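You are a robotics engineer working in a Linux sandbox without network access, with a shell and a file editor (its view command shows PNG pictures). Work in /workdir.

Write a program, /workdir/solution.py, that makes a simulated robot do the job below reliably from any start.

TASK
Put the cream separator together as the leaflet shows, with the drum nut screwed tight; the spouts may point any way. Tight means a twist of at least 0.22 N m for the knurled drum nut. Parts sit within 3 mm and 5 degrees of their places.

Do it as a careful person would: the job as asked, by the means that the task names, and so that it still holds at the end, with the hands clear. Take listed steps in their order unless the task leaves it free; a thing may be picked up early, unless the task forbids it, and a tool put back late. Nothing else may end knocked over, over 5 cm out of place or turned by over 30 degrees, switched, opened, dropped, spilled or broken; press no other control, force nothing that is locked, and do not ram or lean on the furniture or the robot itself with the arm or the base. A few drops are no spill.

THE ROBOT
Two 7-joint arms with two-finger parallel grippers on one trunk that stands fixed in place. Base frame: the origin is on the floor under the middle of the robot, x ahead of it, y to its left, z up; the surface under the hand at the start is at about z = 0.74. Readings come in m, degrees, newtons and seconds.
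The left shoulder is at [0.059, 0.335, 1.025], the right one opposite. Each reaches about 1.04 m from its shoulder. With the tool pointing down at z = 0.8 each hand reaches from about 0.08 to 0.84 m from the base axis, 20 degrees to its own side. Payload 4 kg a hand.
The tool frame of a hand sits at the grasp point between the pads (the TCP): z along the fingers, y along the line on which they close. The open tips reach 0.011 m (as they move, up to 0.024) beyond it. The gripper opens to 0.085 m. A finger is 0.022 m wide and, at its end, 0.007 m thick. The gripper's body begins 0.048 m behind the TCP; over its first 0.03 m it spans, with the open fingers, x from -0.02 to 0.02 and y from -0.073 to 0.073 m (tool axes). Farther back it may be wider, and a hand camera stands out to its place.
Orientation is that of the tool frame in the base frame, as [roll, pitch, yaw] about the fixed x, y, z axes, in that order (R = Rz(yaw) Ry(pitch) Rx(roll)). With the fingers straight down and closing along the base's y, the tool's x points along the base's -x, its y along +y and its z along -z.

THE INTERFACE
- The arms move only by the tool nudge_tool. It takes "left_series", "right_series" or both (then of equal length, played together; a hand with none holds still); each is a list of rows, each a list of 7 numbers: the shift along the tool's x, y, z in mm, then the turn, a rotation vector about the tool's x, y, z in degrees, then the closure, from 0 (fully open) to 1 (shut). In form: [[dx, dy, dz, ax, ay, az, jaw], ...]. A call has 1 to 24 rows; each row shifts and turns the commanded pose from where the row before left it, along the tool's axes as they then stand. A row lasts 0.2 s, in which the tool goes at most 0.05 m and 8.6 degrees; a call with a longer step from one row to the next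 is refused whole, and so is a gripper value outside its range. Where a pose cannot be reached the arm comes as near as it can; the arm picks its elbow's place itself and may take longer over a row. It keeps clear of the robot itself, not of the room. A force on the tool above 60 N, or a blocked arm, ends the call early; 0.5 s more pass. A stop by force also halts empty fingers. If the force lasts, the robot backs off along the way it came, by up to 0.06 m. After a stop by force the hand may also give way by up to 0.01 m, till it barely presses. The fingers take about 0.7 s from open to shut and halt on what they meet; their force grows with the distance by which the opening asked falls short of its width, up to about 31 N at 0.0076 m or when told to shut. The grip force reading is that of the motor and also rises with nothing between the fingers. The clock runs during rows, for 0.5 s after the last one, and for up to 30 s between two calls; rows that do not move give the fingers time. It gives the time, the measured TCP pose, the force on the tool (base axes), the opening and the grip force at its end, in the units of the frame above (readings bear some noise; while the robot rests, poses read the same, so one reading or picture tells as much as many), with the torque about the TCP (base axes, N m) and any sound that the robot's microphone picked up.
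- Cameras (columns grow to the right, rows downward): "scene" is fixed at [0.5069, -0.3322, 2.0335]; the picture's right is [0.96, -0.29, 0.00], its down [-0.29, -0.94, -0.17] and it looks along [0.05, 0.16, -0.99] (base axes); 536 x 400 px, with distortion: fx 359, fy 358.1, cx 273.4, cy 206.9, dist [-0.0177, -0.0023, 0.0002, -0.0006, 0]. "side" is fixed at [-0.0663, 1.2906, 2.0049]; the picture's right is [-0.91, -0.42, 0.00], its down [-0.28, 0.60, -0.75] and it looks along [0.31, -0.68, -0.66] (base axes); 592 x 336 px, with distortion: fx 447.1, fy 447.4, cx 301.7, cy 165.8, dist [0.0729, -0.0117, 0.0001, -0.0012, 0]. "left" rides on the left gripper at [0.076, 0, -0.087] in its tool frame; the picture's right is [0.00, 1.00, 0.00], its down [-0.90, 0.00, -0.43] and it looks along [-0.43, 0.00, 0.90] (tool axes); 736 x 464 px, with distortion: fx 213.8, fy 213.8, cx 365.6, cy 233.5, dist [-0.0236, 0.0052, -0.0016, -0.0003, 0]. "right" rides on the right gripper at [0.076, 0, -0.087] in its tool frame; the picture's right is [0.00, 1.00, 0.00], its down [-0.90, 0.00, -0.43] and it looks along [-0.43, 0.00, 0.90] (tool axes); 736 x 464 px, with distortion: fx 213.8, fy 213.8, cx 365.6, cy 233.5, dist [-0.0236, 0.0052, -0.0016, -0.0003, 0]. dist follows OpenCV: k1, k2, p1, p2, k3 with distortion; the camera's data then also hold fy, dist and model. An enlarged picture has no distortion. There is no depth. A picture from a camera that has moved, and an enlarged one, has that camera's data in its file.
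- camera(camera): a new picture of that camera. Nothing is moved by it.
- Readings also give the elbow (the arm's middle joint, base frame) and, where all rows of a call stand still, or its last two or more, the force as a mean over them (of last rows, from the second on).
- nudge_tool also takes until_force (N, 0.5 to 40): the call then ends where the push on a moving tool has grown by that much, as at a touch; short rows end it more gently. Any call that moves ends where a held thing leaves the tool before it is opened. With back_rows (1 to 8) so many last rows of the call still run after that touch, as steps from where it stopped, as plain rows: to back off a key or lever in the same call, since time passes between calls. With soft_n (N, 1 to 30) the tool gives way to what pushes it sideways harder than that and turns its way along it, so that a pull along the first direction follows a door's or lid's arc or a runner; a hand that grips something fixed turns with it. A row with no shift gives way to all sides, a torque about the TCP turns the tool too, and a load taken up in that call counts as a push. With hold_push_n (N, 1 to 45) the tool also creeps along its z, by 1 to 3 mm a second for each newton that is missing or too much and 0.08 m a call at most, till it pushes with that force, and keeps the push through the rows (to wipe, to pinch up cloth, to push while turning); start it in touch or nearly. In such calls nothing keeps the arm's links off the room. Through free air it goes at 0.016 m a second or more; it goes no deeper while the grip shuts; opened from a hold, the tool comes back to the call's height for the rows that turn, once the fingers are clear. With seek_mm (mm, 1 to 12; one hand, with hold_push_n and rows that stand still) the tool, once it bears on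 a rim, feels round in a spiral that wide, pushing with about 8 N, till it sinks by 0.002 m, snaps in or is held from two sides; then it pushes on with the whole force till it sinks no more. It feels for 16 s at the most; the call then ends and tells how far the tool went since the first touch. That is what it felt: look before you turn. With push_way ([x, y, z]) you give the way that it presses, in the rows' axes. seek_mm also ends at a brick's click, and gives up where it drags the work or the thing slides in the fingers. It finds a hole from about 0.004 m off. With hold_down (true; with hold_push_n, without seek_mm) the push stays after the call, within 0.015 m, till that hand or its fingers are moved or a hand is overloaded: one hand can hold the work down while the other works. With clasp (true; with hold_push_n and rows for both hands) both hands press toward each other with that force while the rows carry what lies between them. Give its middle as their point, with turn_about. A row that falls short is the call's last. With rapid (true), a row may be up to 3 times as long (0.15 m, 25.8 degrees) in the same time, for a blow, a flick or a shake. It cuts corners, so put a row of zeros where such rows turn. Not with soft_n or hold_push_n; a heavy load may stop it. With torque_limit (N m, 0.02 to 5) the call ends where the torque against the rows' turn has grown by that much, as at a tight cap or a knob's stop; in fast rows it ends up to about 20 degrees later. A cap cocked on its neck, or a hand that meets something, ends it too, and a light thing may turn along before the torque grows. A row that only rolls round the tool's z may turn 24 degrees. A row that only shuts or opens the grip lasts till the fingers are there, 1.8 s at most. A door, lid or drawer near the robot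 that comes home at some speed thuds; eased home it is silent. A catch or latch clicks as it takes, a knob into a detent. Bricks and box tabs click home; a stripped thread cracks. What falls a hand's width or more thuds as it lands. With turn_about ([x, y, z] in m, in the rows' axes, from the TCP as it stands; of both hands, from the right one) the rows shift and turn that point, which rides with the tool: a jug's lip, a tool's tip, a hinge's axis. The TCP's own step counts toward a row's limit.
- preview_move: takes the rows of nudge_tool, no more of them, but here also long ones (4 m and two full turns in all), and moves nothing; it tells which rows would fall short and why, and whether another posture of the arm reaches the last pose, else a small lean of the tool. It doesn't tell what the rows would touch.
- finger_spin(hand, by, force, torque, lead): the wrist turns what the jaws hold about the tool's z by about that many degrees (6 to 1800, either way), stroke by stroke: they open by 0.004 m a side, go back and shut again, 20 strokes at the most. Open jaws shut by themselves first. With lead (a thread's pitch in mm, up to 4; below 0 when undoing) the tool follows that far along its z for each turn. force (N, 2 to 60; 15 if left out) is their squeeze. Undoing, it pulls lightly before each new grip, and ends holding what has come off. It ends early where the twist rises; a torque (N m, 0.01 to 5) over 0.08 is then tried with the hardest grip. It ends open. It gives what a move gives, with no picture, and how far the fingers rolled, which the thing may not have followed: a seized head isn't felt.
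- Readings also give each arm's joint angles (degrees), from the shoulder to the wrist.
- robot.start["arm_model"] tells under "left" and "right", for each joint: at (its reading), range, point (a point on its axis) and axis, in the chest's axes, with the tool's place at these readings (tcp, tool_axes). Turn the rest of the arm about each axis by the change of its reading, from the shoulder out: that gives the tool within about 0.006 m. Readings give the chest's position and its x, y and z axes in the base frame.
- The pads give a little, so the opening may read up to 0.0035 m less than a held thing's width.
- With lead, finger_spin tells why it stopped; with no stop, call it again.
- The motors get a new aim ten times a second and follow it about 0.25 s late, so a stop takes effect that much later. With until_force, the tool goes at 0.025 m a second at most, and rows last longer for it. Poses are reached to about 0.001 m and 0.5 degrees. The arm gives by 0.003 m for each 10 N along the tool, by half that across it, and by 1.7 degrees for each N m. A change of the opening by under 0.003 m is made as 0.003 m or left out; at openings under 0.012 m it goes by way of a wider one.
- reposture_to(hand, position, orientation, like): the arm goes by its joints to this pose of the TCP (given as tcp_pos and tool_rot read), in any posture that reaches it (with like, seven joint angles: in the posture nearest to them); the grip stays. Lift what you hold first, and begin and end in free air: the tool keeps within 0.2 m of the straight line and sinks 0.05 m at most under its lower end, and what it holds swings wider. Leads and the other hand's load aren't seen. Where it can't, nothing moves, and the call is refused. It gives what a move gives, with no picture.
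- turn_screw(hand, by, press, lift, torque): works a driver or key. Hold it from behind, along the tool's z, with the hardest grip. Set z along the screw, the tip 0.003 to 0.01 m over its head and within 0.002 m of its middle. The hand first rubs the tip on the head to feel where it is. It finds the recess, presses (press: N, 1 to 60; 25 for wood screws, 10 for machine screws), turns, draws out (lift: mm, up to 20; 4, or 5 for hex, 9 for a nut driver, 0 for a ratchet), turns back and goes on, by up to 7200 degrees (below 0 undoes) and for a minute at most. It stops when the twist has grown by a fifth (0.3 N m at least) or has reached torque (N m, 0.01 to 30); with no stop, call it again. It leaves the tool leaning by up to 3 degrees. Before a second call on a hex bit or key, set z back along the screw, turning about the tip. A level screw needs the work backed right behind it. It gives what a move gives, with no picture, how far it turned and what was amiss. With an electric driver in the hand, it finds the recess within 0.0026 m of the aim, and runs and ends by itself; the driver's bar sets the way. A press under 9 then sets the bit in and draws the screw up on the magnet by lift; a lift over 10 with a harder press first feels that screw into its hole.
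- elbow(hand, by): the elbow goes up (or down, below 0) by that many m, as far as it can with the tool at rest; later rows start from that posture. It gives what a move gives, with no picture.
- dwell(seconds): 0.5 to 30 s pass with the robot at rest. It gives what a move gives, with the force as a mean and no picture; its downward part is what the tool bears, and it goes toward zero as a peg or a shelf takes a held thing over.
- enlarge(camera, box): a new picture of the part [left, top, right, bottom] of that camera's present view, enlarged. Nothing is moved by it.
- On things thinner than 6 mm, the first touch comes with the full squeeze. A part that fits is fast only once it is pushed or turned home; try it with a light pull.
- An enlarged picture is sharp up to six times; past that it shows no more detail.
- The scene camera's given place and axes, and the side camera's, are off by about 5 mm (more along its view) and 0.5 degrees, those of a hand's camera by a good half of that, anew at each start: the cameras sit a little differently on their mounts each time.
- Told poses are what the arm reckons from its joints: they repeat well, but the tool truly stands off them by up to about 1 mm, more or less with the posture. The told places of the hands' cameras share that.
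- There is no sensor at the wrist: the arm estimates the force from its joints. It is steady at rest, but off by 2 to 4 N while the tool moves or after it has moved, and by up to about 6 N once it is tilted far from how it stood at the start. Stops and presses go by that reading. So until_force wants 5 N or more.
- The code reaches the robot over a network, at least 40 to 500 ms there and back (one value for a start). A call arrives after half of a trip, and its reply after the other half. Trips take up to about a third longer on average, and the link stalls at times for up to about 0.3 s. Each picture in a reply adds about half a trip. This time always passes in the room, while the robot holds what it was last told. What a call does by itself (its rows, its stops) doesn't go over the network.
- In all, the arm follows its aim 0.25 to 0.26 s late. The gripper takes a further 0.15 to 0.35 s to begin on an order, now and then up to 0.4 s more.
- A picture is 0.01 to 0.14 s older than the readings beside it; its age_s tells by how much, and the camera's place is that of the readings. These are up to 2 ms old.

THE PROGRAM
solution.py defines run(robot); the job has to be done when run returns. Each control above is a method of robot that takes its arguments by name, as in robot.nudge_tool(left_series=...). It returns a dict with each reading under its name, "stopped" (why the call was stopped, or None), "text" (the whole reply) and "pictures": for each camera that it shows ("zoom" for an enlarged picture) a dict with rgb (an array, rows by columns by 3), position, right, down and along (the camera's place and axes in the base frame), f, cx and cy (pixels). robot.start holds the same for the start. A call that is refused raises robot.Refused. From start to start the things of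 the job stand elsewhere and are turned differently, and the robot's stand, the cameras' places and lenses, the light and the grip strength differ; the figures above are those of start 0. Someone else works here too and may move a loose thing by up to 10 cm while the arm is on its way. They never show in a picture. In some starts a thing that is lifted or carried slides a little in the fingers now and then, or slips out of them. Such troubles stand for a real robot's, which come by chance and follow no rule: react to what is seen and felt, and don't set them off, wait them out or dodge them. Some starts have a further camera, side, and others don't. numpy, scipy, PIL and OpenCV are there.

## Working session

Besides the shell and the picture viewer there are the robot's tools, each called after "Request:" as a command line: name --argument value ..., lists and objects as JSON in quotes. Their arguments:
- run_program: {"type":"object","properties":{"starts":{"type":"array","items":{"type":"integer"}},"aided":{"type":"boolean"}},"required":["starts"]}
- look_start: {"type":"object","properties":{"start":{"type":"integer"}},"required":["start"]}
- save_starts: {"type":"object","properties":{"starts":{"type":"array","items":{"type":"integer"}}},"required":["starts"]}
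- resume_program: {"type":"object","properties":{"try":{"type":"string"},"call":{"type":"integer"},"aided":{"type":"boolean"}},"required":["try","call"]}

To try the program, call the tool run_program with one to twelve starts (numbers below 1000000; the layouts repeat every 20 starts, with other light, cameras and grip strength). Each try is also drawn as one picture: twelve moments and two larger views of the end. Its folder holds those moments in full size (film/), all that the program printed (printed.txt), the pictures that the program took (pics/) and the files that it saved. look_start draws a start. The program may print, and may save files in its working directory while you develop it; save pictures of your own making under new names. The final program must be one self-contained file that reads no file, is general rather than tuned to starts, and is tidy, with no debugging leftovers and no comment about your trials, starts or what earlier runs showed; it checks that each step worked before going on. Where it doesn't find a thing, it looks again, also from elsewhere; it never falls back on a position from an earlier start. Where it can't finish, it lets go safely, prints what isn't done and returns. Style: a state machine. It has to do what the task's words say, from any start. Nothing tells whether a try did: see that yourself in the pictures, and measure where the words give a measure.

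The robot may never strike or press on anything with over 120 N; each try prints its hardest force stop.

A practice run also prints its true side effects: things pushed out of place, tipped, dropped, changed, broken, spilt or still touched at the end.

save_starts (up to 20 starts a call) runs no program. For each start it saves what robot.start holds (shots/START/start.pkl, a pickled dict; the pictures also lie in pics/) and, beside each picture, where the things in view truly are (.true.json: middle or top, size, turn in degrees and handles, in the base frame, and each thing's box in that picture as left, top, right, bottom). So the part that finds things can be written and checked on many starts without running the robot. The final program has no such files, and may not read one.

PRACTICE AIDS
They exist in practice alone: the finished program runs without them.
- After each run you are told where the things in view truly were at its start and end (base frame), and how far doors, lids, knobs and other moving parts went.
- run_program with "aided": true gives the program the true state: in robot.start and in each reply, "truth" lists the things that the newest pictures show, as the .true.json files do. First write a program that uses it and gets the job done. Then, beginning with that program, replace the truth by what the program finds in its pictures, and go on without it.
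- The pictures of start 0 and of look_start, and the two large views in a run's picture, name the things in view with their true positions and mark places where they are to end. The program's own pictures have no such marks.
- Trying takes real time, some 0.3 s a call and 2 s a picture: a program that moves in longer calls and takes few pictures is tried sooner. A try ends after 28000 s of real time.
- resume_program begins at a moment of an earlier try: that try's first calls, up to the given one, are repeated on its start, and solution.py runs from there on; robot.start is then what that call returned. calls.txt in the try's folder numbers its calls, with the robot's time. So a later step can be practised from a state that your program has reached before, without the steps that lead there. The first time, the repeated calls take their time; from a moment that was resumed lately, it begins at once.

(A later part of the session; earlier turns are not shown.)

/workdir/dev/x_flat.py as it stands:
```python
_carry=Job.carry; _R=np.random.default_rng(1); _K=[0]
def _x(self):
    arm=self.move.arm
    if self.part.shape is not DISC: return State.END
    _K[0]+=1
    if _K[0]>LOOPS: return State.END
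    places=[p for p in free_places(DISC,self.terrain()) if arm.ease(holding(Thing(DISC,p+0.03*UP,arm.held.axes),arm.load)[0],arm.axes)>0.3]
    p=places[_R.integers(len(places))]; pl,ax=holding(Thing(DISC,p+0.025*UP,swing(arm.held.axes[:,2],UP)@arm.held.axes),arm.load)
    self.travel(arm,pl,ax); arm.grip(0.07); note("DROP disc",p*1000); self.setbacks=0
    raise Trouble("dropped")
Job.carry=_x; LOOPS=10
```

```bash
cd /workdir && python3 dev/build.py resume=runs/034_start85:256 extra=dev/x_flat.py && cat dev/build.py dev/hooks.py | head -150
```

```text
resume in CHOOSE 10
2345 lines
"""build.py [final] [resume=RUNDIR:CALL] [stop=EXPR] [extra=FILE]"""
import sys,glob,pickle,base64
src=''.join(open(f).read() for f in sorted(glob.glob('/workdir/src/[0-8]*.py')))
opt=dict(a.split('=',1) if '=' in a else (a,1) for a in sys.argv[1:])
if 'final' not in opt:
    h=open('/workdir/dev/hooks.py').read(); ex=''
    if 'stop' in opt: ex+='STOP = lambda j, name: %s\n'%opt['stop']
    if 'resume' in opt:
        d,c=opt['resume'].split(':'); S=pickle.load(open(d+'/log.pkl','rb'))['snaps']
        sn=[s for s in S if s[1]['calls']==int(c)][0]; print('resume in',sn[0],len(sn[1]['stack']))
        ex+='RESUME = %r\n'%base64.b64encode(pickle.dumps(sn))
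    if 'extra' in opt: ex+=open(opt['extra']).read()
    src+=h.replace('#EXTRA',ex)
compile(src,'solution.py','exec'); open('/workdir/solution.py','w').write(src); print(len(src.split('\n')),'lines')


# ======== development hooks ========
import pickle, time, traceback, base64
np.set_printoptions(precision=2, suppress=True, linewidth=200)
_F = open("out.txt", "w"); _J = {}; _LOG = []; _N = [0]
def note(*a):
    j = _J.get("job")
    print("%6.1f #%d" % (j.readings["t"] if j else 0, _J.get("calls", 0)), *a, file=_F); _F.flush()
_print = print
class _Spy:
    def __init__(s, r): s.r = r; s.start = r.start; s.Refused = r.Refused
    def __getattr__(s, n):
        f = getattr(s.r, n)
        def g(**k):
            try: out = f(**k)
            except s.r.Refused as e:
                note("   REFUSED", n, e); raise
            _J["calls"] = _J.get("calls", 0) + 1
            if n not in ("enlarge", "camera", "dwell"):
                h = k.get("hand") or ("left" if "left_series" in k else "right")
                rows = k.get(h + "_series", [])
                snd = [l for l in out["text"].split("\n") if "sound" in l.lower() or "heard" in l.lower()]
                print("%6.1f #%d     . %s %s n=%d %s p=%s f=%s tq=%s w=%.1f j=%s %s %s" % (out["t"], _J["calls"], n, h[0], len(rows), {a: b for a, b in k.items() if "series" not in a and a not in ("hand", "position", "orientation")} or "",
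                      np.array(out[h + "_tcp_pos"]) * 1000, np.array(out[h + "_wrist_force"]), np.array(out[h + "_torque"]), out[h + "_grip_width"] * 1000,
                      np.round(out[h + "_joint angles"]).astype(int), out["stopped"] or "", snd or ""), file=_F)
                if n in ("finger_spin",): print(out["text"][-500:], file=_F)
            return out
        return g
def _pack(t): return (t.shape.name, t.place.copy(), t.axes.copy())
_SH = {s.name: s for s in [*ORDER, STAND, PEG, LEAFLET]}
_SH["rack"] = PEG
def _unpack(p): return Thing(_SH[p[0]], p[1], p[2])
_look = Arm.look
def _look2(self, points=None):
    v = _look(self, points); _N[0] += 1; v.number = _J["calls"]; _J["view"] = v; v.drawn = None
    _LOG.append(dict(call=v.number, side=self.side, told=(v.told_place, v.told_axes, v.focal, v.centre), mount=self.mount.copy(), tool=(self.place, self.axes, self.width), seen=[]))
    v.log = _LOG[-1]
    return v
Arm.look = _look2
_init = Sighting.__init__
def _init2(self, view, things, others, doubt, pivot=None, frame=np.eye(3)):
    _init(self, view, things, others, doubt, pivot, frame)
    if _J.get("state") in ("SURVEY", "SEARCH") or "fingers" in [t.shape.name for t in things] or _J.get("quiet"): return
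    view.log["seen"].append(dict(state=_J.get("state"), before=[_pack(t) for t in things], after=[_pack(t) for t in self.things], others=[_pack(t) for t in others if t.shape.name in _SH], support=self.support, doubt=doubt, pivot=pivot, frame=frame))
    note("   see", things[-1].shape.name, len(things), "sup %.2f n %d" % (self.support, self.count), self.total * [1e3, 1e3, 1e3, 1, 1, 1])
Sighting.__init__ = _init2
def _snap(j):
    return dict(stack=[_pack(t) for t in j.stack], loose=[_pack(t) for t in j.loose], fixed=[_pack(t) for t in j.fixed], walls=j.walls, calls=_J.get("calls", 0),
                arms=[(a.mount, a.wood, a.opening, a.load and _pack(a.load)) for a in j.arms], part=j.part and _pack(j.part), part_index=j.loose.index(j.part) if j.part in j.loose else None,
                move=j.move and (j.arms.index(j.move.arm), _pack(j.move.load), j.move.put, j.move.spot and _pack(j.move.spot), j.move.grip.__dict__, j.move.onward and (_pack(j.move.onward.load), j.move.onward.grip.__dict__)), lost=(j.lost_at, j.stack_lost, j.setbacks),
                start={k: j.robot.start[k] for k in ("arm_model", "chest position")}, lens=[{k: a.lens[k] for k in ("f", "cx", "cy")} for a in j.arms])
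_SNAPS = []
def _wrap(name):
    f = getattr(Job, name.lower())
    def g(self):
        _J["state"] = name; _SNAPS.append((name, _snap(self)))
        extra = ""
        if name == "TAKE":
            m = self.move; m.take = holding(self.part, m.load)[1]
            extra = "%s at %s tilt %.0f %s cost %.2f lean %.0f take %.0f w%.0f h%.0f " % (self.part.shape.name, self.part.place * 1000, self.part.tilt, m.arm.side, m.cost, np.degrees(np.arcsin(m.take[2, 0])), wrap(tool_heading(m.take)), m.grip.width * 1e3, m.grip.height * 1e3) + ("put %.0f" % wrap(tool_heading(m.put)) if m.put is not None else "RESCUE") + (" spot %s" % (m.spot.place * 1000) if m.spot else "")
        if name in ("LAY", "HAND_OVER"):
            m = self.move; extra = "%s cost %.1f spot %s tool z %s" % (m.arm.side, m.cost, m.spot.place * 1000, holding(m.spot, m.load)[1][:, 2])
        note("==", name, len(self.stack), extra)
        if name == "RECOVER":
            note("TROUBLE", self.setbacks, self.trouble); _J.setdefault("troubles", []).append("#%d %s" % (_J["calls"], self.trouble.replace("arm did not get where it was sent: stopped in", "")[:70]))
        if STOP and STOP(self, name): return State.END
        t = time.process_time(); out = f(self)
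        if name in ("SURVEY", "SEARCH"):
            note("missing", [s.name for s in self.missing()], "cpu %.1f" % (time.process_time() - t))
            note("; ".join("%s %s%s" % (t.shape.name, np.round(t.place * 1000).astype(int), " t%.0f" % t.tilt if t.tilt > 0.1 else "") for t in (self.things() if name == "SURVEY" else self.loose[-1:]) if t.shape is not PEG))
        elif time.process_time() - t > 4: note("cpu %.0f" % (time.process_time() - t))
        return out
    setattr(Job, name.lower(), g)
STOP = None; RESUME = None
#EXTRA
for _s in State:
    if _s is not State.END: _wrap(_s.name)
def run(robot):
    state = State.SURVEY
    if RESUME:
        name, d = pickle.loads(base64.b64decode(RESUME)); state = State[name]; _J["calls"] = d["calls"]
        start = dict(robot.start); start.update(d["start"])
        if "left_tcp_pos" not in start: start.update(robot.dwell(seconds=0.5)); _J["calls"] += 1
        start["pictures"] = {h: dict(l, rgb=np.zeros((464, 736, 3), np.uint8)) for h, l in zip(HANDS, d["lens"])}
        spy = _Spy(robot); spy.start = start; j = Job(spy)
        j.stack, j.loose, j.fixed = ([_unpack(p) for p in d[k]] for k in ("stack", "loose", "fixed")); j.walls = d["walls"]
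        for a, (m, w, o, l) in zip(j.arms, d["arms"]): a.mount, a.wood, a.opening, a.load = m, w, o, l and _unpack(l)
        j.part = j.loose[d["part_index"]] if d["part_index"] is not None else d["part"] and _unpack(d["part"])
        if d["move"] and len(d["move"]) > 4:
            m = d["move"]; g = Grip(1, 1, 1, 1); g.__dict__.update(m[4])
            j.move = Move(0, j.arms[m[0]], g if m[2] is None else GRIPS[_SH[m[1][0]]], _unpack(m[1]), m[2], m[3] and _unpack(m[3]))
            if len(m) > 5 and m[5]:
                g = Grip(1, 1, 1, 1); g.__dict__.update(m[5][1]); j.move.onward = Move(0, j.arms[1 - m[0]], g, _unpack(m[5][0]))
        if "lost" in d: j.lost_at, j.stack_lost, j.setbacks = d["lost"]
        elif name == "SEARCH": j.lost_at = np.array([*j.move.arm.place[:2], TABLE])
        pegs = [t for t in j.fixed if t.shape is PEG]; j.fixed = [t for t in j.fixed if t not in pegs] + drying_board(pegs)
    else:
        j = Job(_Spy(robot))
    _J["job"] = j
    try: j.run(state)
    except Exception: note(traceback.format_exc()); _print("CRASH")
    pickle.dump(dict(views=_LOG, snaps=_SNAPS), open("log.pkl", "wb"))
    _print("stack", len(j.stack), _J.get("troubles", ""))
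```

Request:
resume_program --try "034_start85" --call 256

```text
start 85: the program ran to its end; ended at 1200 s after 366 calls; force stops 0; side effects: cs disc is still touched; picture: runs/043_start85/film.png
truly, at the start (base frame, m): separator motor base middle [0.65, -0.274, 0.796], turned 88.0 degrees; drum base middle [0.323, -0.083, 0.787], turned -68.0 degrees; brass distributor middle [0.417, -0.194, 0.768], turned 69.0 degrees; cone disc middle [0.301, 0.254, 0.771], turned -98.0 degrees; cone disc middle [0.289, 0.167, 0.771], turned -98.0 degrees; cone disc middle [0.277, 0.079, 0.771], turned -98.0 degrees; cone disc middle [0.388, 0.241, 0.771], turned -98.0 degrees; cone disc middle [0.376, 0.154, 0.771], turned -98.0 degrees; cone disc middle [0.364, 0.067, 0.771], turned -98.0 degrees; cone disc middle [0.476, 0.229, 0.771], turned -98.0 degrees; cone disc middle [0.463, 0.142, 0.771], turned -98.0 degrees; blue parting cone middle [0.451, 0.055, 0.776], turned -98.0 degrees; drum hood middle [0.402, -0.321, 0.774], turned 116.0 degrees; white skim spout middle [0.281, -0.646, 0.756], turned 13.0 degrees; yellow cream spout middle [0.499, -0.472, 0.756], turned 87.0 degrees; float chamber middle [0.516, -0.649, 0.774], turned 16.0 degrees
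truly, at the end (base frame, m): separator motor base middle [0.65, -0.274, 0.796], turned 88.0 degrees; drum base middle [0.65, -0.274, 0.876], turned -92.0 degrees; cone disc middle [0.477, 0.229, 0.786], turned -63.0 degrees; cone disc middle [0.65, -0.275, 0.875], turned -106.0 degrees; blue parting cone middle [0.451, 0.055, 0.776], turned -98.0 degrees; drum hood middle [0.402, -0.321, 0.774], turned 116.0 degrees; white skim spout middle [0.281, -0.646, 0.756], turned 13.0 degrees; yellow cream spout middle [0.499, -0.472, 0.756], turned 87.0 degrees; float chamber middle [0.516, -0.649, 0.774], turned 16.0 degrees; orange float middle [0.441, -0.077, 0.751], turned -66.0 degrees; milk hopper middle [0.739, -0.616, 0.79], turned -178.0 degrees; black tap key middle [0.556, 0.18, 0.75], turned 40.0 degrees; knurled drum nut middle [0.266, -0.25, 0.748], turned 41.0 degrees; drying board middle [0.376, 0.154, 0.761], turned -98.0 degrees; leaflet middle [0.782, 0.138, 0.873], turned -79.0 degrees; tap key stand middle [0.546, -0.092, 0.753], turned -86.0 degrees
stack 10 ['#280 dropped', '#305 the cone disc lies otherwise than it seemed to', '#315 dropped', '#346 dropped', '#371 the cone disc lies otherwise than it seemed to', '#382 dropped', '#408 the cone disc lies otherwise than it seemed to', '#419 dropped', '#449 dropped', '#475 the cone disc lies otherwise than it seemed to', '#487 dropped', '#512 the cone disc lies otherwise than it seemed to', '#523 dropped', '#548 the cone disc lies otherwise than it seemed to', '#558 dropped', '#588 dropped', '#614 the cone disc lies otherwise than it seemed to']
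```

```bash
cd /workdir && python3 dev/build.py && rm -rf backup/src_e && cp -r src backup/src_e
```

```text
2333 lines
```

Request:
run_program --starts '[116,117,118,119,120,121,122,123,124,125,126,127]'

```text
start 116: the program ran to its end; ended at 884 s after 438 calls; force stops 0; side effects: none; picture: runs/044_start116/film.png
truly, at the start (base frame, m): separator motor base middle [0.47, -0.239, 0.796], turned -93.0 degrees; drum base middle [0.301, -0.045, 0.787], turned -72.0 degrees; brass distributor middle [0.3, -0.15, 0.768], turned -90.0 degrees; cone disc middle [0.396, 0.273, 0.771], turned -100.0 degrees; cone disc middle [0.381, 0.186, 0.771], turned -100.0 degrees; cone disc middle [0.366, 0.1, 0.771], turned -100.0 degrees; cone disc middle [0.482, 0.258, 0.771], turned -100.0 degrees; cone disc middle [0.468, 0.172, 0.771], turned -100.0 degrees; cone disc middle [0.453, 0.085, 0.771], turned -100.0 degrees; cone disc middle [0.569, 0.244, 0.771], turned -100.0 degrees; cone disc middle [0.554, 0.157, 0.771], turned -100.0 degrees; blue parting cone middle [0.54, 0.07, 0.776], turned -100.0 degrees; drum hood middle [0.31, -0.291, 0.774], turned -45.0 degrees; white skim spout middle [0.32, -0.465, 0.756], turned -3.0 degrees; yellow cream spout middle [0.696, -0.317, 0.756], turned -22.0 degrees; float chamber middle [0.485, -0.548, 0.774], turned -89.0 degrees
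truly, at the end (base frame, m): separator motor base middle [0.47, -0.239, 0.796], turned -93.0 degrees; drum base middle [0.47, -0.239, 0.875], turned -97.0 degrees; brass distributor middle [0.47, -0.239, 0.869], turned -98.0 degrees; cone disc middle [0.469, -0.238, 0.879], turned -130.0 degrees; cone disc middle [0.469, -0.239, 0.867], turned -107.0 degrees; cone disc middle [0.47, -0.239, 0.856], turned -107.0 degrees; cone disc middle [0.469, -0.238, 0.875], turned -114.0 degrees; cone disc middle [0.47, -0.238, 0.864], turned -109.0 degrees; cone disc middle [0.469, -0.238, 0.852], turned -109.0 degrees; cone disc middle [0.469, -0.238, 0.871], turned -97.0 degrees; cone disc middle [0.469, -0.239, 0.86], turned -105.0 degrees; blue parting cone middle [0.469, -0.238, 0.888], turned -105.0 degrees; drum hood middle [0.469, -0.239, 0.875], turned -53.0 degrees; white skim spout middle [0.469, -0.27, 0.862], turned -2.0 degrees; yellow cream spout middle [0.461, -0.261, 0.888], turned -23.0 degrees; float chamber middle [0.469, -0.24, 0.932], turned -94.0 degrees
stack 20

start 117: the program ran to its end; ended at 802 s after 414 calls; force stops 0; side effects: none; picture: runs/044_start117/film.png
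truly, at the start (base frame, m): separator motor base middle [0.48, -0.2, 0.796], turned -90.0 degrees; drum base middle [0.317, -0.048, 0.787], turned -108.0 degrees; brass distributor middle [0.282, -0.148, 0.768], turned -93.0 degrees; cone disc middle [0.282, 0.244, 0.771], turned -89.0 degrees; cone disc middle [0.283, 0.156, 0.771], turned -89.0 degrees; cone disc middle [0.284, 0.068, 0.771], turned -89.0 degrees; cone disc middle [0.37, 0.245, 0.771], turned -89.0 degrees; cone disc middle [0.371, 0.157, 0.771], turned -89.0 degrees; cone disc middle [0.372, 0.069, 0.771], turned -89.0 degrees; cone disc middle [0.458, 0.246, 0.771], turned -89.0 degrees; cone disc middle [0.459, 0.158, 0.771], turned -89.0 degrees; blue parting cone middle [0.46, 0.07, 0.776], turned -89.0 degrees; drum hood middle [0.292, -0.234, 0.774], turned 5.0 degrees; white skim spout middle [0.341, -0.484, 0.756], turned 170.0 degrees; yellow cream spout middle [0.539, -0.427, 0.756], turned 179.0 degrees; float chamber middle [0.542, -0.607, 0.774], turned 90.0 degrees
truly, at the end (base frame, m): separator motor base middle [0.48, -0.2, 0.796], turned -90.0 degrees; drum base middle [0.48, -0.2, 0.875], turned -94.0 degrees; brass distributor middle [0.48, -0.2, 0.869], turned -96.0 degrees; cone disc middle [0.479, -0.2, 0.879], turned -98.0 degrees; cone disc middle [0.48, -0.2, 0.867], turned -98.0 degrees; cone disc middle [0.481, -0.199, 0.856], turned -96.0 degrees; cone disc middle [0.479, -0.2, 0.875], turned -95.0 degrees; cone disc middle [0.48, -0.199, 0.864], turned -94.0 degrees; cone disc middle [0.481, -0.2, 0.852], turned -100.0 degrees; cone disc middle [0.48, -0.2, 0.871], turned -105.0 degrees; cone disc middle [0.48, -0.199, 0.86], turned -101.0 degrees; blue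 parting cone middle [0.479, -0.201, 0.888], turned -93.0 degrees; drum hood middle [0.48, -0.201, 0.875], turned 2.0 degrees; white skim spout middle [0.485, -0.169, 0.862], turned 169.0 degrees; yellow cream spout middle [0.481, -0.177, 0.888], turned 175.0 degrees; float chamber middle [0.479, -0.2, 0.932], turned 101.0 degrees
stack 20

start 118: the program ran to its end; ended at 993 s after 499 calls; force stops 0; side effects: none; picture: runs/044_start118/film.png
truly, at the start (base frame, m): separator motor base middle [0.768, -0.138, 0.796], turned 19.0 degrees; drum base middle [0.353, 0.019, 0.787], turned -102.0 degrees; brass distributor middle [0.36, -0.164, 0.768], turned 126.0 degrees; cone disc middle [0.373, 0.348, 0.771], turned -100.0 degrees; cone disc middle [0.357, 0.261, 0.771], turned -100.0 degrees; cone disc middle [0.342, 0.174, 0.771], turned -100.0 degrees; cone disc middle [0.459, 0.332, 0.771], turned -100.0 degrees; cone disc middle [0.444, 0.245, 0.771], turned -100.0 degrees; cone disc middle [0.428, 0.159, 0.771], turned -100.0 degrees; cone disc middle [0.546, 0.316, 0.771], turned -100.0 degrees; cone disc middle [0.53, 0.23, 0.771], turned -100.0 degrees; blue parting cone middle [0.515, 0.143, 0.776], turned -100.0 degrees; drum hood middle [0.516, -0.192, 0.774], turned 6.0 degrees; white skim spout middle [0.377, -0.475, 0.756], turned -2.0 degrees; yellow cream spout middle [0.592, -0.356, 0.756], turned 88.0 degrees; float chamber middle [0.546, -0.52, 0.774], turned -102.0 degrees
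truly, at the end (base frame, m): separator motor base middle [0.768, -0.138, 0.796], turned 19.0 degrees; drum base middle [0.768, -0.138, 0.875], turned -75.0 degrees; brass distributor middle [0.768, -0.137, 0.869], turned 158.0 degrees; cone disc middle [0.767, -0.137, 0.879], turned -140.0 degrees; cone disc middle [0.767, -0.137, 0.875], turned -119.0 degrees; cone disc middle [0.767, -0.136, 0.867], turned -103.0 degrees; cone disc middle [0.767, -0.136, 0.871], turned -109.0 degrees; cone disc middle [0.767, -0.137, 0.86], turned -116.0 degrees; cone disc middle [0.767, -0.137, 0.856], turned -104.0 degrees; cone disc middle [0.767, -0.137, 0.864], turned -99.0 degrees; cone disc middle [0.768, -0.136, 0.852], turned -119.0 degrees; blue parting cone middle [0.767, -0.136, 0.888], turned -105.0 degrees; drum hood middle [0.767, -0.137, 0.875], turned 52.0 degrees; white skim spout middle [0.756, -0.165, 0.862], turned -26.0 degrees; yellow cream spout middle [0.79, -0.15, 0.888], turned 61.0 degrees; float chamber middle [0.77, -0.138, 0.932], turned -26.0 degrees
stack 20 ['#386 the skim spout is not where it was']

start 119: the program ran to its end; ended at 927 s after 401 calls; force stops 0; side effects: none; picture: runs/044_start119/film.png
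truly, at the start (base frame, m): separator motor base middle [0.527, -0.164, 0.796], turned -167.0 degrees; drum base middle [0.378, 0.049, 0.787], turned -84.0 degrees; brass distributor middle [0.327, -0.058, 0.768], turned 0.0 degrees; cone disc middle [0.372, 0.338, 0.771], turned -90.0 degrees; cone disc middle [0.372, 0.25, 0.771], turned -90.0 degrees; cone disc middle [0.372, 0.162, 0.771], turned -90.0 degrees; cone disc middle [0.46, 0.338, 0.771], turned -90.0 degrees; cone disc middle [0.46, 0.25, 0.771], turned -90.0 degrees; cone disc middle [0.46, 0.162, 0.771], turned -90.0 degrees; cone disc middle [0.548, 0.338, 0.771], turned -90.0 degrees; cone disc middle [0.548, 0.25, 0.771], turned -90.0 degrees; blue parting cone middle [0.548, 0.162, 0.776], turned -90.0 degrees; drum hood middle [0.325, -0.242, 0.774], turned 15.0 degrees; white skim spout middle [0.337, -0.507, 0.756], turned -30.0 degrees; yellow cream spout middle [0.784, -0.156, 0.756], turned 136.0 degrees; float chamber middle [0.554, -0.512, 0.774], turned -81.0 degrees
truly, at the end (base frame, m): separator motor base middle [0.527, -0.164, 0.796], turned -167.0 degrees; drum base middle [0.527, -0.164, 0.875], turned -81.0 degrees; brass distributor middle [0.527, -0.164, 0.869], turned -3.0 degrees; cone disc middle [0.528, -0.164, 0.879], turned -108.0 degrees; cone disc middle [0.528, -0.164, 0.867], turned -96.0 degrees; cone disc middle [0.528, -0.165, 0.856], turned -96.0 degrees; cone disc middle [0.528, -0.164, 0.875], turned -92.0 degrees; cone disc middle [0.528, -0.165, 0.864], turned -106.0 degrees; cone disc middle [0.527, -0.164, 0.852], turned -95.0 degrees; cone disc middle [0.528, -0.164, 0.871], turned -73.0 degrees; cone disc middle [0.528, -0.164, 0.86], turned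 -89.0 degrees; blue parting cone middle [0.528, -0.164, 0.888], turned -92.0 degrees; drum hood middle [0.527, -0.164, 0.875], turned 12.0 degrees; white skim spout middle [0.498, -0.171, 0.862], turned -74.0 degrees; yellow cream spout middle [0.547, -0.15, 0.888], turned 124.0 degrees; float chamber middle [0.528, -0.164, 0.932], turned -82.0 degrees
stack 20

start 120: the program ran to its end; ended at 939 s after 473 calls; force stops 0; side effects: none; picture: runs/044_start120/film.png
truly, at the start (base frame, m): separator motor base middle [0.581, -0.126, 0.796], turned -93.0 degrees; drum base middle [0.384, 0.034, 0.787], turned -67.0 degrees; brass distributor middle [0.514, 0.075, 0.768], turned 81.0 degrees; cone disc middle [0.375, 0.357, 0.771], turned -76.0 degrees; cone disc middle [0.396, 0.271, 0.771], turned -76.0 degrees; cone disc middle [0.417, 0.186, 0.771], turned -76.0 degrees; cone disc middle [0.461, 0.378, 0.771], turned -76.0 degrees; cone disc middle [0.481, 0.292, 0.771], turned -76.0 degrees; cone disc middle [0.502, 0.207, 0.771], turned -76.0 degrees; cone disc middle [0.546, 0.399, 0.771], turned -76.0 degrees; cone disc middle [0.567, 0.313, 0.771], turned -76.0 degrees; blue parting cone middle [0.588, 0.228, 0.776], turned -76.0 degrees; drum hood middle [0.37, -0.082, 0.774], turned -92.0 degrees; white skim spout middle [0.407, -0.544, 0.756], turned -18.0 degrees; yellow cream spout middle [0.643, -0.301, 0.756], turned 93.0 degrees; float chamber middle [0.613, -0.483, 0.774], turned -90.0 degrees
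truly, at the end (base frame, m): separator motor base middle [0.581, -0.126, 0.796], turned -93.0 degrees; drum base middle [0.581, -0.126, 0.875], turned -97.0 degrees; brass distributor middle [0.581, -0.126, 0.869], turned 75.0 degrees; cone disc middle [0.581, -0.126, 0.875], turned -90.0 degrees; cone disc middle [0.581, -0.126, 0.864], turned -94.0 degrees; cone disc middle [0.581, -0.126, 0.856], turned -83.0 degrees; cone disc middle [0.581, -0.126, 0.871], turned -76.0 degrees; cone disc middle [0.581, -0.126, 0.86], turned -85.0 degrees; cone disc middle [0.581, -0.125, 0.852], turned -80.0 degrees; cone disc middle [0.582, -0.126, 0.879], turned -78.0 degrees; cone disc middle [0.582, -0.126, 0.867], turned -78.0 degrees; blue parting cone middle [0.581, -0.126, 0.888], turned -84.0 degrees; drum hood middle [0.581, -0.126, 0.875], turned -109.0 degrees; white skim spout middle [0.569, -0.153, 0.862], turned -22.0 degrees; yellow cream spout middle [0.602, -0.118, 0.888], turned 107.0 degrees; float chamber middle [0.579, -0.124, 0.932], turned -90.0 degrees
stack 20

start 121: the program ran to its end; ended at 873 s after 466 calls; force stops 0; side effects: none; picture: runs/044_start121/film.png
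truly, at the start (base frame, m): separator motor base middle [0.53, -0.05, 0.796], turned -90.0 degrees; drum base middle [0.419, 0.115, 0.787], turned 30.0 degrees; brass distributor middle [0.396, -0.217, 0.768], turned 97.0 degrees; cone disc middle [0.412, 0.431, 0.771], turned -84.0 degrees; cone disc middle [0.421, 0.343, 0.771], turned -84.0 degrees; cone disc middle [0.43, 0.255, 0.771], turned -84.0 degrees; cone disc middle [0.5, 0.439, 0.771], turned -84.0 degrees; cone disc middle [0.509, 0.352, 0.771], turned -84.0 degrees; cone disc middle [0.518, 0.264, 0.771], turned -84.0 degrees; cone disc middle [0.588, 0.448, 0.771], turned -84.0 degrees; cone disc middle [0.596, 0.361, 0.771], turned -84.0 degrees; blue parting cone middle [0.605, 0.273, 0.776], turned -84.0 degrees; drum hood middle [0.36, -0.008, 0.774], turned 179.0 degrees; white skim spout middle [0.337, -0.379, 0.756], turned 174.0 degrees; yellow cream spout middle [0.642, -0.275, 0.756], turned 74.0 degrees; float chamber middle [0.524, -0.484, 0.774], turned -55.0 degrees
truly, at the end (base frame, m): separator motor base middle [0.53, -0.05, 0.796], turned -90.0 degrees; drum base middle [0.53, -0.05, 0.875], turned -4.0 degrees; brass distributor middle [0.531, -0.05, 0.869], turned 103.0 degrees; cone disc middle [0.53, -0.049, 0.875], turned -114.0 degrees; cone disc middle [0.53, -0.049, 0.864], turned -87.0 degrees; cone disc middle [0.531, -0.049, 0.856], turned -89.0 degrees; cone disc middle [0.53, -0.049, 0.871], turned -121.0 degrees; cone disc middle [0.53, -0.049, 0.86], turned -86.0 degrees; cone disc middle [0.531, -0.05, 0.852], turned -85.0 degrees; cone disc middle [0.53, -0.049, 0.879], turned -101.0 degrees; cone disc middle [0.53, -0.049, 0.867], turned -88.0 degrees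; blue parting cone middle [0.53, -0.049, 0.888], turned -82.0 degrees; drum hood middle [0.53, -0.049, 0.875], turned 179.0 degrees; white skim spout middle [0.524, -0.021, 0.862], turned -169.0 degrees; yellow cream spout middle [0.551, -0.058, 0.888], turned 72.0 degrees; float chamber middle [0.529, -0.052, 0.932], turned -50.0 degrees
stack 20

start 122: the program ran to its end; ended at 880 s after 464 calls; force stops 0; side effects: none; picture: runs/044_start122/film.png
truly, at the start (base frame, m): separator motor base middle [0.58, -0.15, 0.796], turned -90.0 degrees; drum base middle [0.377, -0.012, 0.787], turned -94.0 degrees; brass distributor middle [0.407, -0.099, 0.768], turned -92.0 degrees; cone disc middle [0.436, 0.281, 0.771], turned -61.0 degrees; cone disc middle [0.479, 0.204, 0.771], turned -61.0 degrees; cone disc middle [0.522, 0.127, 0.771], turned -61.0 degrees; cone disc middle [0.513, 0.323, 0.771], turned -61.0 degrees; cone disc middle [0.556, 0.246, 0.771], turned -61.0 degrees; cone disc middle [0.599, 0.169, 0.771], turned -61.0 degrees; cone disc middle [0.59, 0.366, 0.771], turned -61.0 degrees; cone disc middle [0.633, 0.289, 0.771], turned -61.0 degrees; blue parting cone middle [0.676, 0.212, 0.776], turned -61.0 degrees; drum hood middle [0.389, -0.225, 0.774], turned 105.0 degrees; white skim spout middle [0.399, -0.388, 0.756], turned 175.0 degrees; yellow cream spout middle [0.596, -0.33, 0.756], turned 91.0 degrees; float chamber middle [0.602, -0.482, 0.774], turned -95.0 degrees
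truly, at the end (base frame, m): separator motor base middle [0.58, -0.15, 0.796], turned -90.0 degrees; drum base middle [0.58, -0.15, 0.875], turned -94.0 degrees; brass distributor middle [0.58, -0.15, 0.869], turned -92.0 degrees; cone disc middle [0.58, -0.15, 0.871], turned -70.0 degrees; cone disc middle [0.58, -0.15, 0.86], turned -62.0 degrees; cone disc middle [0.58, -0.15, 0.852], turned -66.0 degrees; cone disc middle [0.58, -0.15, 0.875], turned -66.0 degrees; cone disc middle [0.58, -0.15, 0.864], turned -58.0 degrees; cone disc middle [0.58, -0.15, 0.856], turned -75.0 degrees; cone disc middle [0.58, -0.15, 0.879], turned -64.0 degrees; cone disc middle [0.58, -0.149, 0.867], turned -83.0 degrees; blue parting cone middle [0.58, -0.151, 0.888], turned -86.0 degrees; drum hood middle [0.581, -0.151, 0.875], turned 103.0 degrees; white skim spout middle [0.584, -0.119, 0.862], turned 172.0 degrees; yellow cream spout middle [0.6, -0.139, 0.888], turned 118.0 degrees; float chamber middle [0.579, -0.15, 0.932], turned -93.0 degrees
stack 20

start 123: the program ran to its end; ended at 910 s after 469 calls; force stops 0; side effects: none; picture: runs/044_start123/film.png
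truly, at the start (base frame, m): separator motor base middle [0.613, -0.205, 0.796], turned -5.0 degrees; drum base middle [0.444, -0.022, 0.787], turned -97.0 degrees; brass distributor middle [0.596, -0.381, 0.768], turned 150.0 degrees; cone disc middle [0.421, 0.282, 0.771], turned -86.0 degrees; cone disc middle [0.427, 0.194, 0.771], turned -86.0 degrees; cone disc middle [0.433, 0.106, 0.771], turned -86.0 degrees; cone disc middle [0.509, 0.288, 0.771], turned -86.0 degrees; cone disc middle [0.515, 0.2, 0.771], turned -86.0 degrees; cone disc middle [0.521, 0.112, 0.771], turned -86.0 degrees; cone disc middle [0.597, 0.294, 0.771], turned -86.0 degrees; cone disc middle [0.603, 0.206, 0.771], turned -86.0 degrees; blue parting cone middle [0.609, 0.118, 0.776], turned -86.0 degrees; drum hood middle [0.387, -0.282, 0.774], turned 107.0 degrees; white skim spout middle [0.393, -0.541, 0.756], turned 147.0 degrees; yellow cream spout middle [0.856, -0.595, 0.756], turned 34.0 degrees; float chamber middle [0.593, -0.644, 0.774], turned 102.0 degrees
truly, at the end (base frame, m): separator motor base middle [0.613, -0.205, 0.796], turned -5.0 degrees; drum base middle [0.613, -0.205, 0.875], turned -97.0 degrees; brass distributor middle [0.614, -0.205, 0.869], turned 148.0 degrees; cone disc middle [0.615, -0.204, 0.879], turned -112.0 degrees; cone disc middle [0.614, -0.205, 0.867], turned -88.0 degrees; cone disc middle [0.615, -0.204, 0.856], turned -87.0 degrees; cone disc middle [0.615, -0.205, 0.875], turned -98.0 degrees; cone disc middle [0.614, -0.205, 0.864], turned -99.0 degrees; cone disc middle [0.615, -0.204, 0.852], turned -84.0 degrees; cone disc middle [0.615, -0.204, 0.871], turned -76.0 degrees; cone disc middle [0.615, -0.205, 0.86],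 turned -86.0 degrees; blue parting cone middle [0.614, -0.205, 0.888], turned -90.0 degrees; drum hood middle [0.614, -0.205, 0.875], turned 106.0 degrees; white skim spout middle [0.629, -0.178, 0.862], turned 153.0 degrees; yellow cream spout middle [0.629, -0.225, 0.888], turned 39.0 degrees; float chamber middle [0.614, -0.208, 0.932], turned 104.0 degrees
stack 20 ['#417 the right arm has no clear way']

start 124: the program ran to its end; ended at 992 s after 454 calls; force stops 0; side effects: none; picture: runs/044_start124/film.png
truly, at the start (base frame, m): separator motor base middle [0.58, -0.25, 0.796], turned -90.0 degrees; drum base middle [0.382, -0.082, 0.787], turned -89.0 degrees; brass distributor middle [0.428, -0.19, 0.768], turned 99.0 degrees; cone disc middle [0.513, 0.162, 0.771], turned -88.0 degrees; cone disc middle [0.517, 0.074, 0.771], turned -88.0 degrees; cone disc middle [0.52, -0.014, 0.771], turned -88.0 degrees; cone disc middle [0.601, 0.166, 0.771], turned -88.0 degrees; cone disc middle [0.605, 0.078, 0.771], turned -88.0 degrees; cone disc middle [0.608, -0.01, 0.771], turned -88.0 degrees; cone disc middle [0.689, 0.17, 0.771], turned -88.0 degrees; cone disc middle [0.693, 0.082, 0.771], turned -88.0 degrees; blue parting cone middle [0.696, -0.006, 0.776], turned -88.0 degrees; drum hood middle [0.412, -0.29, 0.774], turned -172.0 degrees; white skim spout middle [0.387, -0.509, 0.756], turned -166.0 degrees; yellow cream spout middle [0.784, -0.369, 0.756], turned 172.0 degrees; float chamber middle [0.578, -0.663, 0.774], turned 84.0 degrees
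truly, at the end (base frame, m): separator motor base middle [0.58, -0.25, 0.796], turned -90.0 degrees; drum base middle [0.58, -0.25, 0.875], turned -94.0 degrees; brass distributor middle [0.581, -0.25, 0.869], turned 99.0 degrees; cone disc middle [0.581, -0.25, 0.875], turned -83.0 degrees; cone disc middle [0.58, -0.25, 0.864], turned -86.0 degrees; cone disc middle [0.581, -0.249, 0.856], turned -83.0 degrees; cone disc middle [0.581, -0.249, 0.871], turned -93.0 degrees; cone disc middle [0.58, -0.25, 0.86], turned -80.0 degrees; cone disc middle [0.582, -0.249, 0.852], turned -82.0 degrees; cone disc middle [0.581, -0.25, 0.879], turned -94.0 degrees; cone disc middle [0.58, -0.25, 0.867], turned -91.0 degrees; blue parting cone middle [0.581, -0.25, 0.888], turned -88.0 degrees; drum hood middle [0.581, -0.25, 0.875], turned -152.0 degrees; white skim spout middle [0.573, -0.219, 0.862], turned -166.0 degrees; yellow cream spout middle [0.59, -0.228, 0.888], turned 157.0 degrees; float chamber middle [0.581, -0.25, 0.932], turned 85.0 degrees
stack 20

start 125: the program ran to its end; ended at 1025 s after 506 calls; force stops 0; side effects: none; picture: runs/044_start125/film.png
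truly, at the start (base frame, m): separator motor base middle [0.65, -0.274, 0.796], turned 88.0 degrees; drum base middle [0.323, -0.083, 0.787], turned -68.0 degrees; brass distributor middle [0.417, -0.194, 0.768], turned 69.0 degrees; cone disc middle [0.301, 0.254, 0.771], turned -98.0 degrees; cone disc middle [0.289, 0.167, 0.771], turned -98.0 degrees; cone disc middle [0.277, 0.079, 0.771], turned -98.0 degrees; cone disc middle [0.388, 0.241, 0.771], turned -98.0 degrees; cone disc middle [0.376, 0.154, 0.771], turned -98.0 degrees; cone disc middle [0.364, 0.067, 0.771], turned -98.0 degrees; cone disc middle [0.476, 0.229, 0.771], turned -98.0 degrees; cone disc middle [0.463, 0.142, 0.771], turned -98.0 degrees; blue parting cone middle [0.451, 0.055, 0.776], turned -98.0 degrees; drum hood middle [0.402, -0.321, 0.774], turned 116.0 degrees; white skim spout middle [0.281, -0.646, 0.756], turned 13.0 degrees; yellow cream spout middle [0.499, -0.472, 0.756], turned 87.0 degrees; float chamber middle [0.515, -0.649, 0.774], turned 16.0 degrees
truly, at the end (base frame, m): separator motor base middle [0.65, -0.274, 0.796], turned 89.0 degrees; drum base middle [0.65, -0.274, 0.875], turned -95.0 degrees; brass distributor middle [0.65, -0.275, 0.869], turned 65.0 degrees; cone disc middle [0.649, -0.274, 0.879], turned -115.0 degrees; cone disc middle [0.649, -0.275, 0.871], turned -121.0 degrees; cone disc middle [0.65, -0.275, 0.864], turned -113.0 degrees; cone disc middle [0.649, -0.274, 0.875], turned -107.0 degrees; cone disc middle [0.65, -0.274, 0.86], turned -110.0 degrees; cone disc middle [0.65, -0.276, 0.852], turned -112.0 degrees; cone disc middle [0.65, -0.275, 0.867], turned -127.0 degrees; cone disc middle [0.65, -0.276, 0.856], turned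 -110.0 degrees; blue parting cone middle [0.649, -0.274, 0.888], turned -106.0 degrees; drum hood middle [0.65, -0.274, 0.875], turned 110.0 degrees; white skim spout middle [0.657, -0.305, 0.862], turned 13.0 degrees; yellow cream spout middle [0.674, -0.277, 0.888], turned 86.0 degrees; float chamber middle [0.651, -0.277, 0.932], turned 16.0 degrees
stack 20 ['#455 the tap is not where it was']

start 126: the program ran to its end; ended at 1057 s after 511 calls; force stops 0; side effects: none; picture: runs/044_start126/film.png
truly, at the start (base frame, m): separator motor base middle [0.707, -0.128, 0.796], turned -175.0 degrees; drum base middle [0.427, -0.06, 0.787], turned -73.0 degrees; brass distributor middle [0.317, -0.079, 0.768], turned -116.0 degrees; cone disc middle [0.327, 0.351, 0.771], turned -83.0 degrees; cone disc middle [0.338, 0.264, 0.771], turned -83.0 degrees; cone disc middle [0.348, 0.176, 0.771], turned -83.0 degrees; cone disc middle [0.415, 0.362, 0.771], turned -83.0 degrees; cone disc middle [0.425, 0.274, 0.771], turned -83.0 degrees; cone disc middle [0.435, 0.187, 0.771], turned -83.0 degrees; cone disc middle [0.502, 0.372, 0.771], turned -83.0 degrees; cone disc middle [0.512, 0.285, 0.771], turned -83.0 degrees; blue parting cone middle [0.523, 0.197, 0.776], turned -83.0 degrees; drum hood middle [0.426, -0.205, 0.774], turned 171.0 degrees; white skim spout middle [0.369, -0.468, 0.756], turned -177.0 degrees; yellow cream spout middle [0.582, -0.341, 0.756], turned 85.0 degrees; float chamber middle [0.534, -0.542, 0.774], turned 91.0 degrees
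truly, at the end (base frame, m): separator motor base middle [0.707, -0.128, 0.796], turned -175.0 degrees; drum base middle [0.707, -0.128, 0.875], turned -89.0 degrees; brass distributor middle [0.707, -0.128, 0.869], turned -74.0 degrees; cone disc middle [0.707, -0.128, 0.879], turned -103.0 degrees; cone disc middle [0.708, -0.128, 0.867], turned -112.0 degrees; cone disc middle [0.707, -0.128, 0.86], turned -108.0 degrees; cone disc middle [0.707, -0.128, 0.875], turned -116.0 degrees; cone disc middle [0.707, -0.128, 0.864], turned -103.0 degrees; cone disc middle [0.707, -0.128, 0.852], turned -95.0 degrees; cone disc middle [0.707, -0.128, 0.871], turned -97.0 degrees; cone disc middle [0.706, -0.129, 0.856], turned -113.0 degrees; blue parting cone middle [0.707, -0.128, 0.888], turned -89.0 degrees; drum hood middle [0.708, -0.127, 0.875], turned -156.0 degrees; white skim spout middle [0.724, -0.102, 0.862], turned 148.0 degrees; yellow cream spout middle [0.728, -0.116, 0.888], turned 123.0 degrees; float chamber middle [0.708, -0.128, 0.932], turned 142.0 degrees
stack 20 ['#58 the drum base sticks 3 mm over its seat']

start 127: the program ran to its end; ended at 888 s after 466 calls; force stops 0; side effects: none; picture: runs/044_start127/film.png
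truly, at the start (base frame, m): separator motor base middle [0.503, -0.212, 0.796], turned 175.0 degrees; drum base middle [0.419, -0.02, 0.787], turned -99.0 degrees; brass distributor middle [0.321, -0.163, 0.768], turned -146.0 degrees; cone disc middle [0.465, 0.303, 0.771], turned -101.0 degrees; cone disc middle [0.448, 0.216, 0.771], turned -101.0 degrees; cone disc middle [0.431, 0.13, 0.771], turned -101.0 degrees; cone disc middle [0.551, 0.286, 0.771], turned -101.0 degrees; cone disc middle [0.534, 0.2, 0.771], turned -101.0 degrees; cone disc middle [0.518, 0.113, 0.771], turned -101.0 degrees; cone disc middle [0.637, 0.27, 0.771], turned -101.0 degrees; cone disc middle [0.621, 0.183, 0.771], turned -101.0 degrees; blue parting cone middle [0.604, 0.097, 0.776], turned -101.0 degrees; drum hood middle [0.322, -0.29, 0.774], turned -78.0 degrees; white skim spout middle [0.354, -0.505, 0.756], turned 37.0 degrees; yellow cream spout middle [0.575, -0.418, 0.756], turned 94.0 degrees; float chamber middle [0.556, -0.602, 0.774], turned -88.0 degrees
truly, at the end (base frame, m): separator motor base middle [0.503, -0.212, 0.796], turned 175.0 degrees; drum base middle [0.503, -0.212, 0.875], turned -99.0 degrees; brass distributor middle [0.503, -0.212, 0.869], turned -141.0 degrees; cone disc middle [0.503, -0.212, 0.879], turned -120.0 degrees; cone disc middle [0.502, -0.212, 0.867], turned -103.0 degrees; cone disc middle [0.503, -0.212, 0.856], turned -103.0 degrees; cone disc middle [0.503, -0.212, 0.875], turned -106.0 degrees; cone disc middle [0.503, -0.212, 0.864], turned -99.0 degrees; cone disc middle [0.504, -0.212, 0.852], turned -111.0 degrees; cone disc middle [0.503, -0.212, 0.871], turned -107.0 degrees; cone disc middle [0.503, -0.212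, 0.86], turned -115.0 degrees; blue parting cone middle [0.503, -0.213, 0.888], turned -103.0 degrees; drum hood middle [0.503, -0.212, 0.875], turned -79.0 degrees; white skim spout middle [0.521, -0.236, 0.862], turned 39.0 degrees; yellow cream spout middle [0.525, -0.209, 0.888], turned 97.0 degrees; float chamber middle [0.503, -0.211, 0.932], turned -88.0 degrees
stack 20
```

```bash
cd /workdir; ls runs/044_start116 runs/044_start116/film; cat dev/t22.py; cat dev/t23.py; cat dev/mont.py
```

```text
runs/044_start116:
calls.txt
film
film.png
log.pkl
out.txt
pics
printed.txt
solution.py

runs/044_start116/film:
00_0s.png
01_29s.png
02_95s.png
03_118s.png
04_150s.png
05_223s.png
06_279s.png
07_393s.png
08_491s.png
09_608s.png
10_832s.png
11_884s.png
"""t22.py RUNS: z torques of the last tightening"""
import re,sys
for r in sys.argv[1:]:
    L=open(r+'/out.txt').read().split('\n')
    for i,l in enumerate(L):
        if '== CHECK 13' in l:
            j=max(k for k in range(i) if 'see drum nut' in L[k])
            tq=[float(re.search(r'tq=\[([^]]*)\]',x).group(1).split()[2]) for x in L[j+1:i]]
            roll=[int(re.search(r'j=\[([^]]*)\]',x).group(1).split()[6]) for x in L[j+1:i]]
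            prev=L[j-2]
            print(r[-11:],'prev stop' if 'stopped' in prev else 'prev free',re.search(r'tq=\[([^]]*)\]',prev).group(1).split()[2],'| idle',tq[0],'closed',tq[1],'|',*tq[2:-1],'| open',tq[-1])
import re,glob
for f in sorted(glob.glob('/workdir/runs/0*/out.txt')):
    L=open(f).read().split('\n')
    for i,l in enumerate(L):
        if ' . ' in l and 'held thing left' in l:
            tk=[k for k in range(i) if '== TAKE' in L[k]]; lf=[k for k in range(i) if '== LIFT' in L[k] or '== CARRY' in L[k]]
            if not tk or 'RESCUE' in L[tk[-1]]: continue
            t0=float(L[[k for k in lf if k>tk[-1]][0]].split()[0]) if [k for k in lf if k>tk[-1]] else 0
            print(f.split('/')[3],re.search(r'TAKE (\d+ [a-z ]+) at (\[[^]]*\])',L[tk[-1]]).groups(),'dt %.1f'%(float(l.split()[0])-t0),re.search(r'n=\d+',l).group(),re.search(r'row \d+',l).group(),re.search(r'p=\[[^]]*\]',l).group(), 'thud' if 'thud' in l else '')
import sys, cv2, numpy as np
def mont(imgs, cols, scale=1.0):
    h=max(i.shape[0] for i in imgs); w=max(i.shape[1] for i in imgs)
    rows=(len(imgs)+cols-1)//cols
    M=np.zeros((rows*h,cols*w,3),np.uint8)
    for k,i in enumerate(imgs):
        M[(k//cols)*h:(k//cols)*h+i.shape[0],(k%cols)*w:(k%cols)*w+i.shape[1]]=i
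    if scale!=1: M=cv2.resize(M,None,fx=scale,fy=scale,interpolation=cv2.INTER_AREA if scale<1 else cv2.INTER_CUBIC)
    return M
if __name__=='__main__':
    out=sys.argv[1]; cols=int(sys.argv[2]); sc=float(sys.argv[3])
    ims=[]
    for f in sys.argv[4:]:
        i=cv2.imread(f); cv2.putText(i,f.split('/')[-1] if 'shots' not in f else f,(3,14),0,0.5,(0,255,0),1); ims.append(i)
    cv2.imwrite(out,mont(ims,cols,sc))
```

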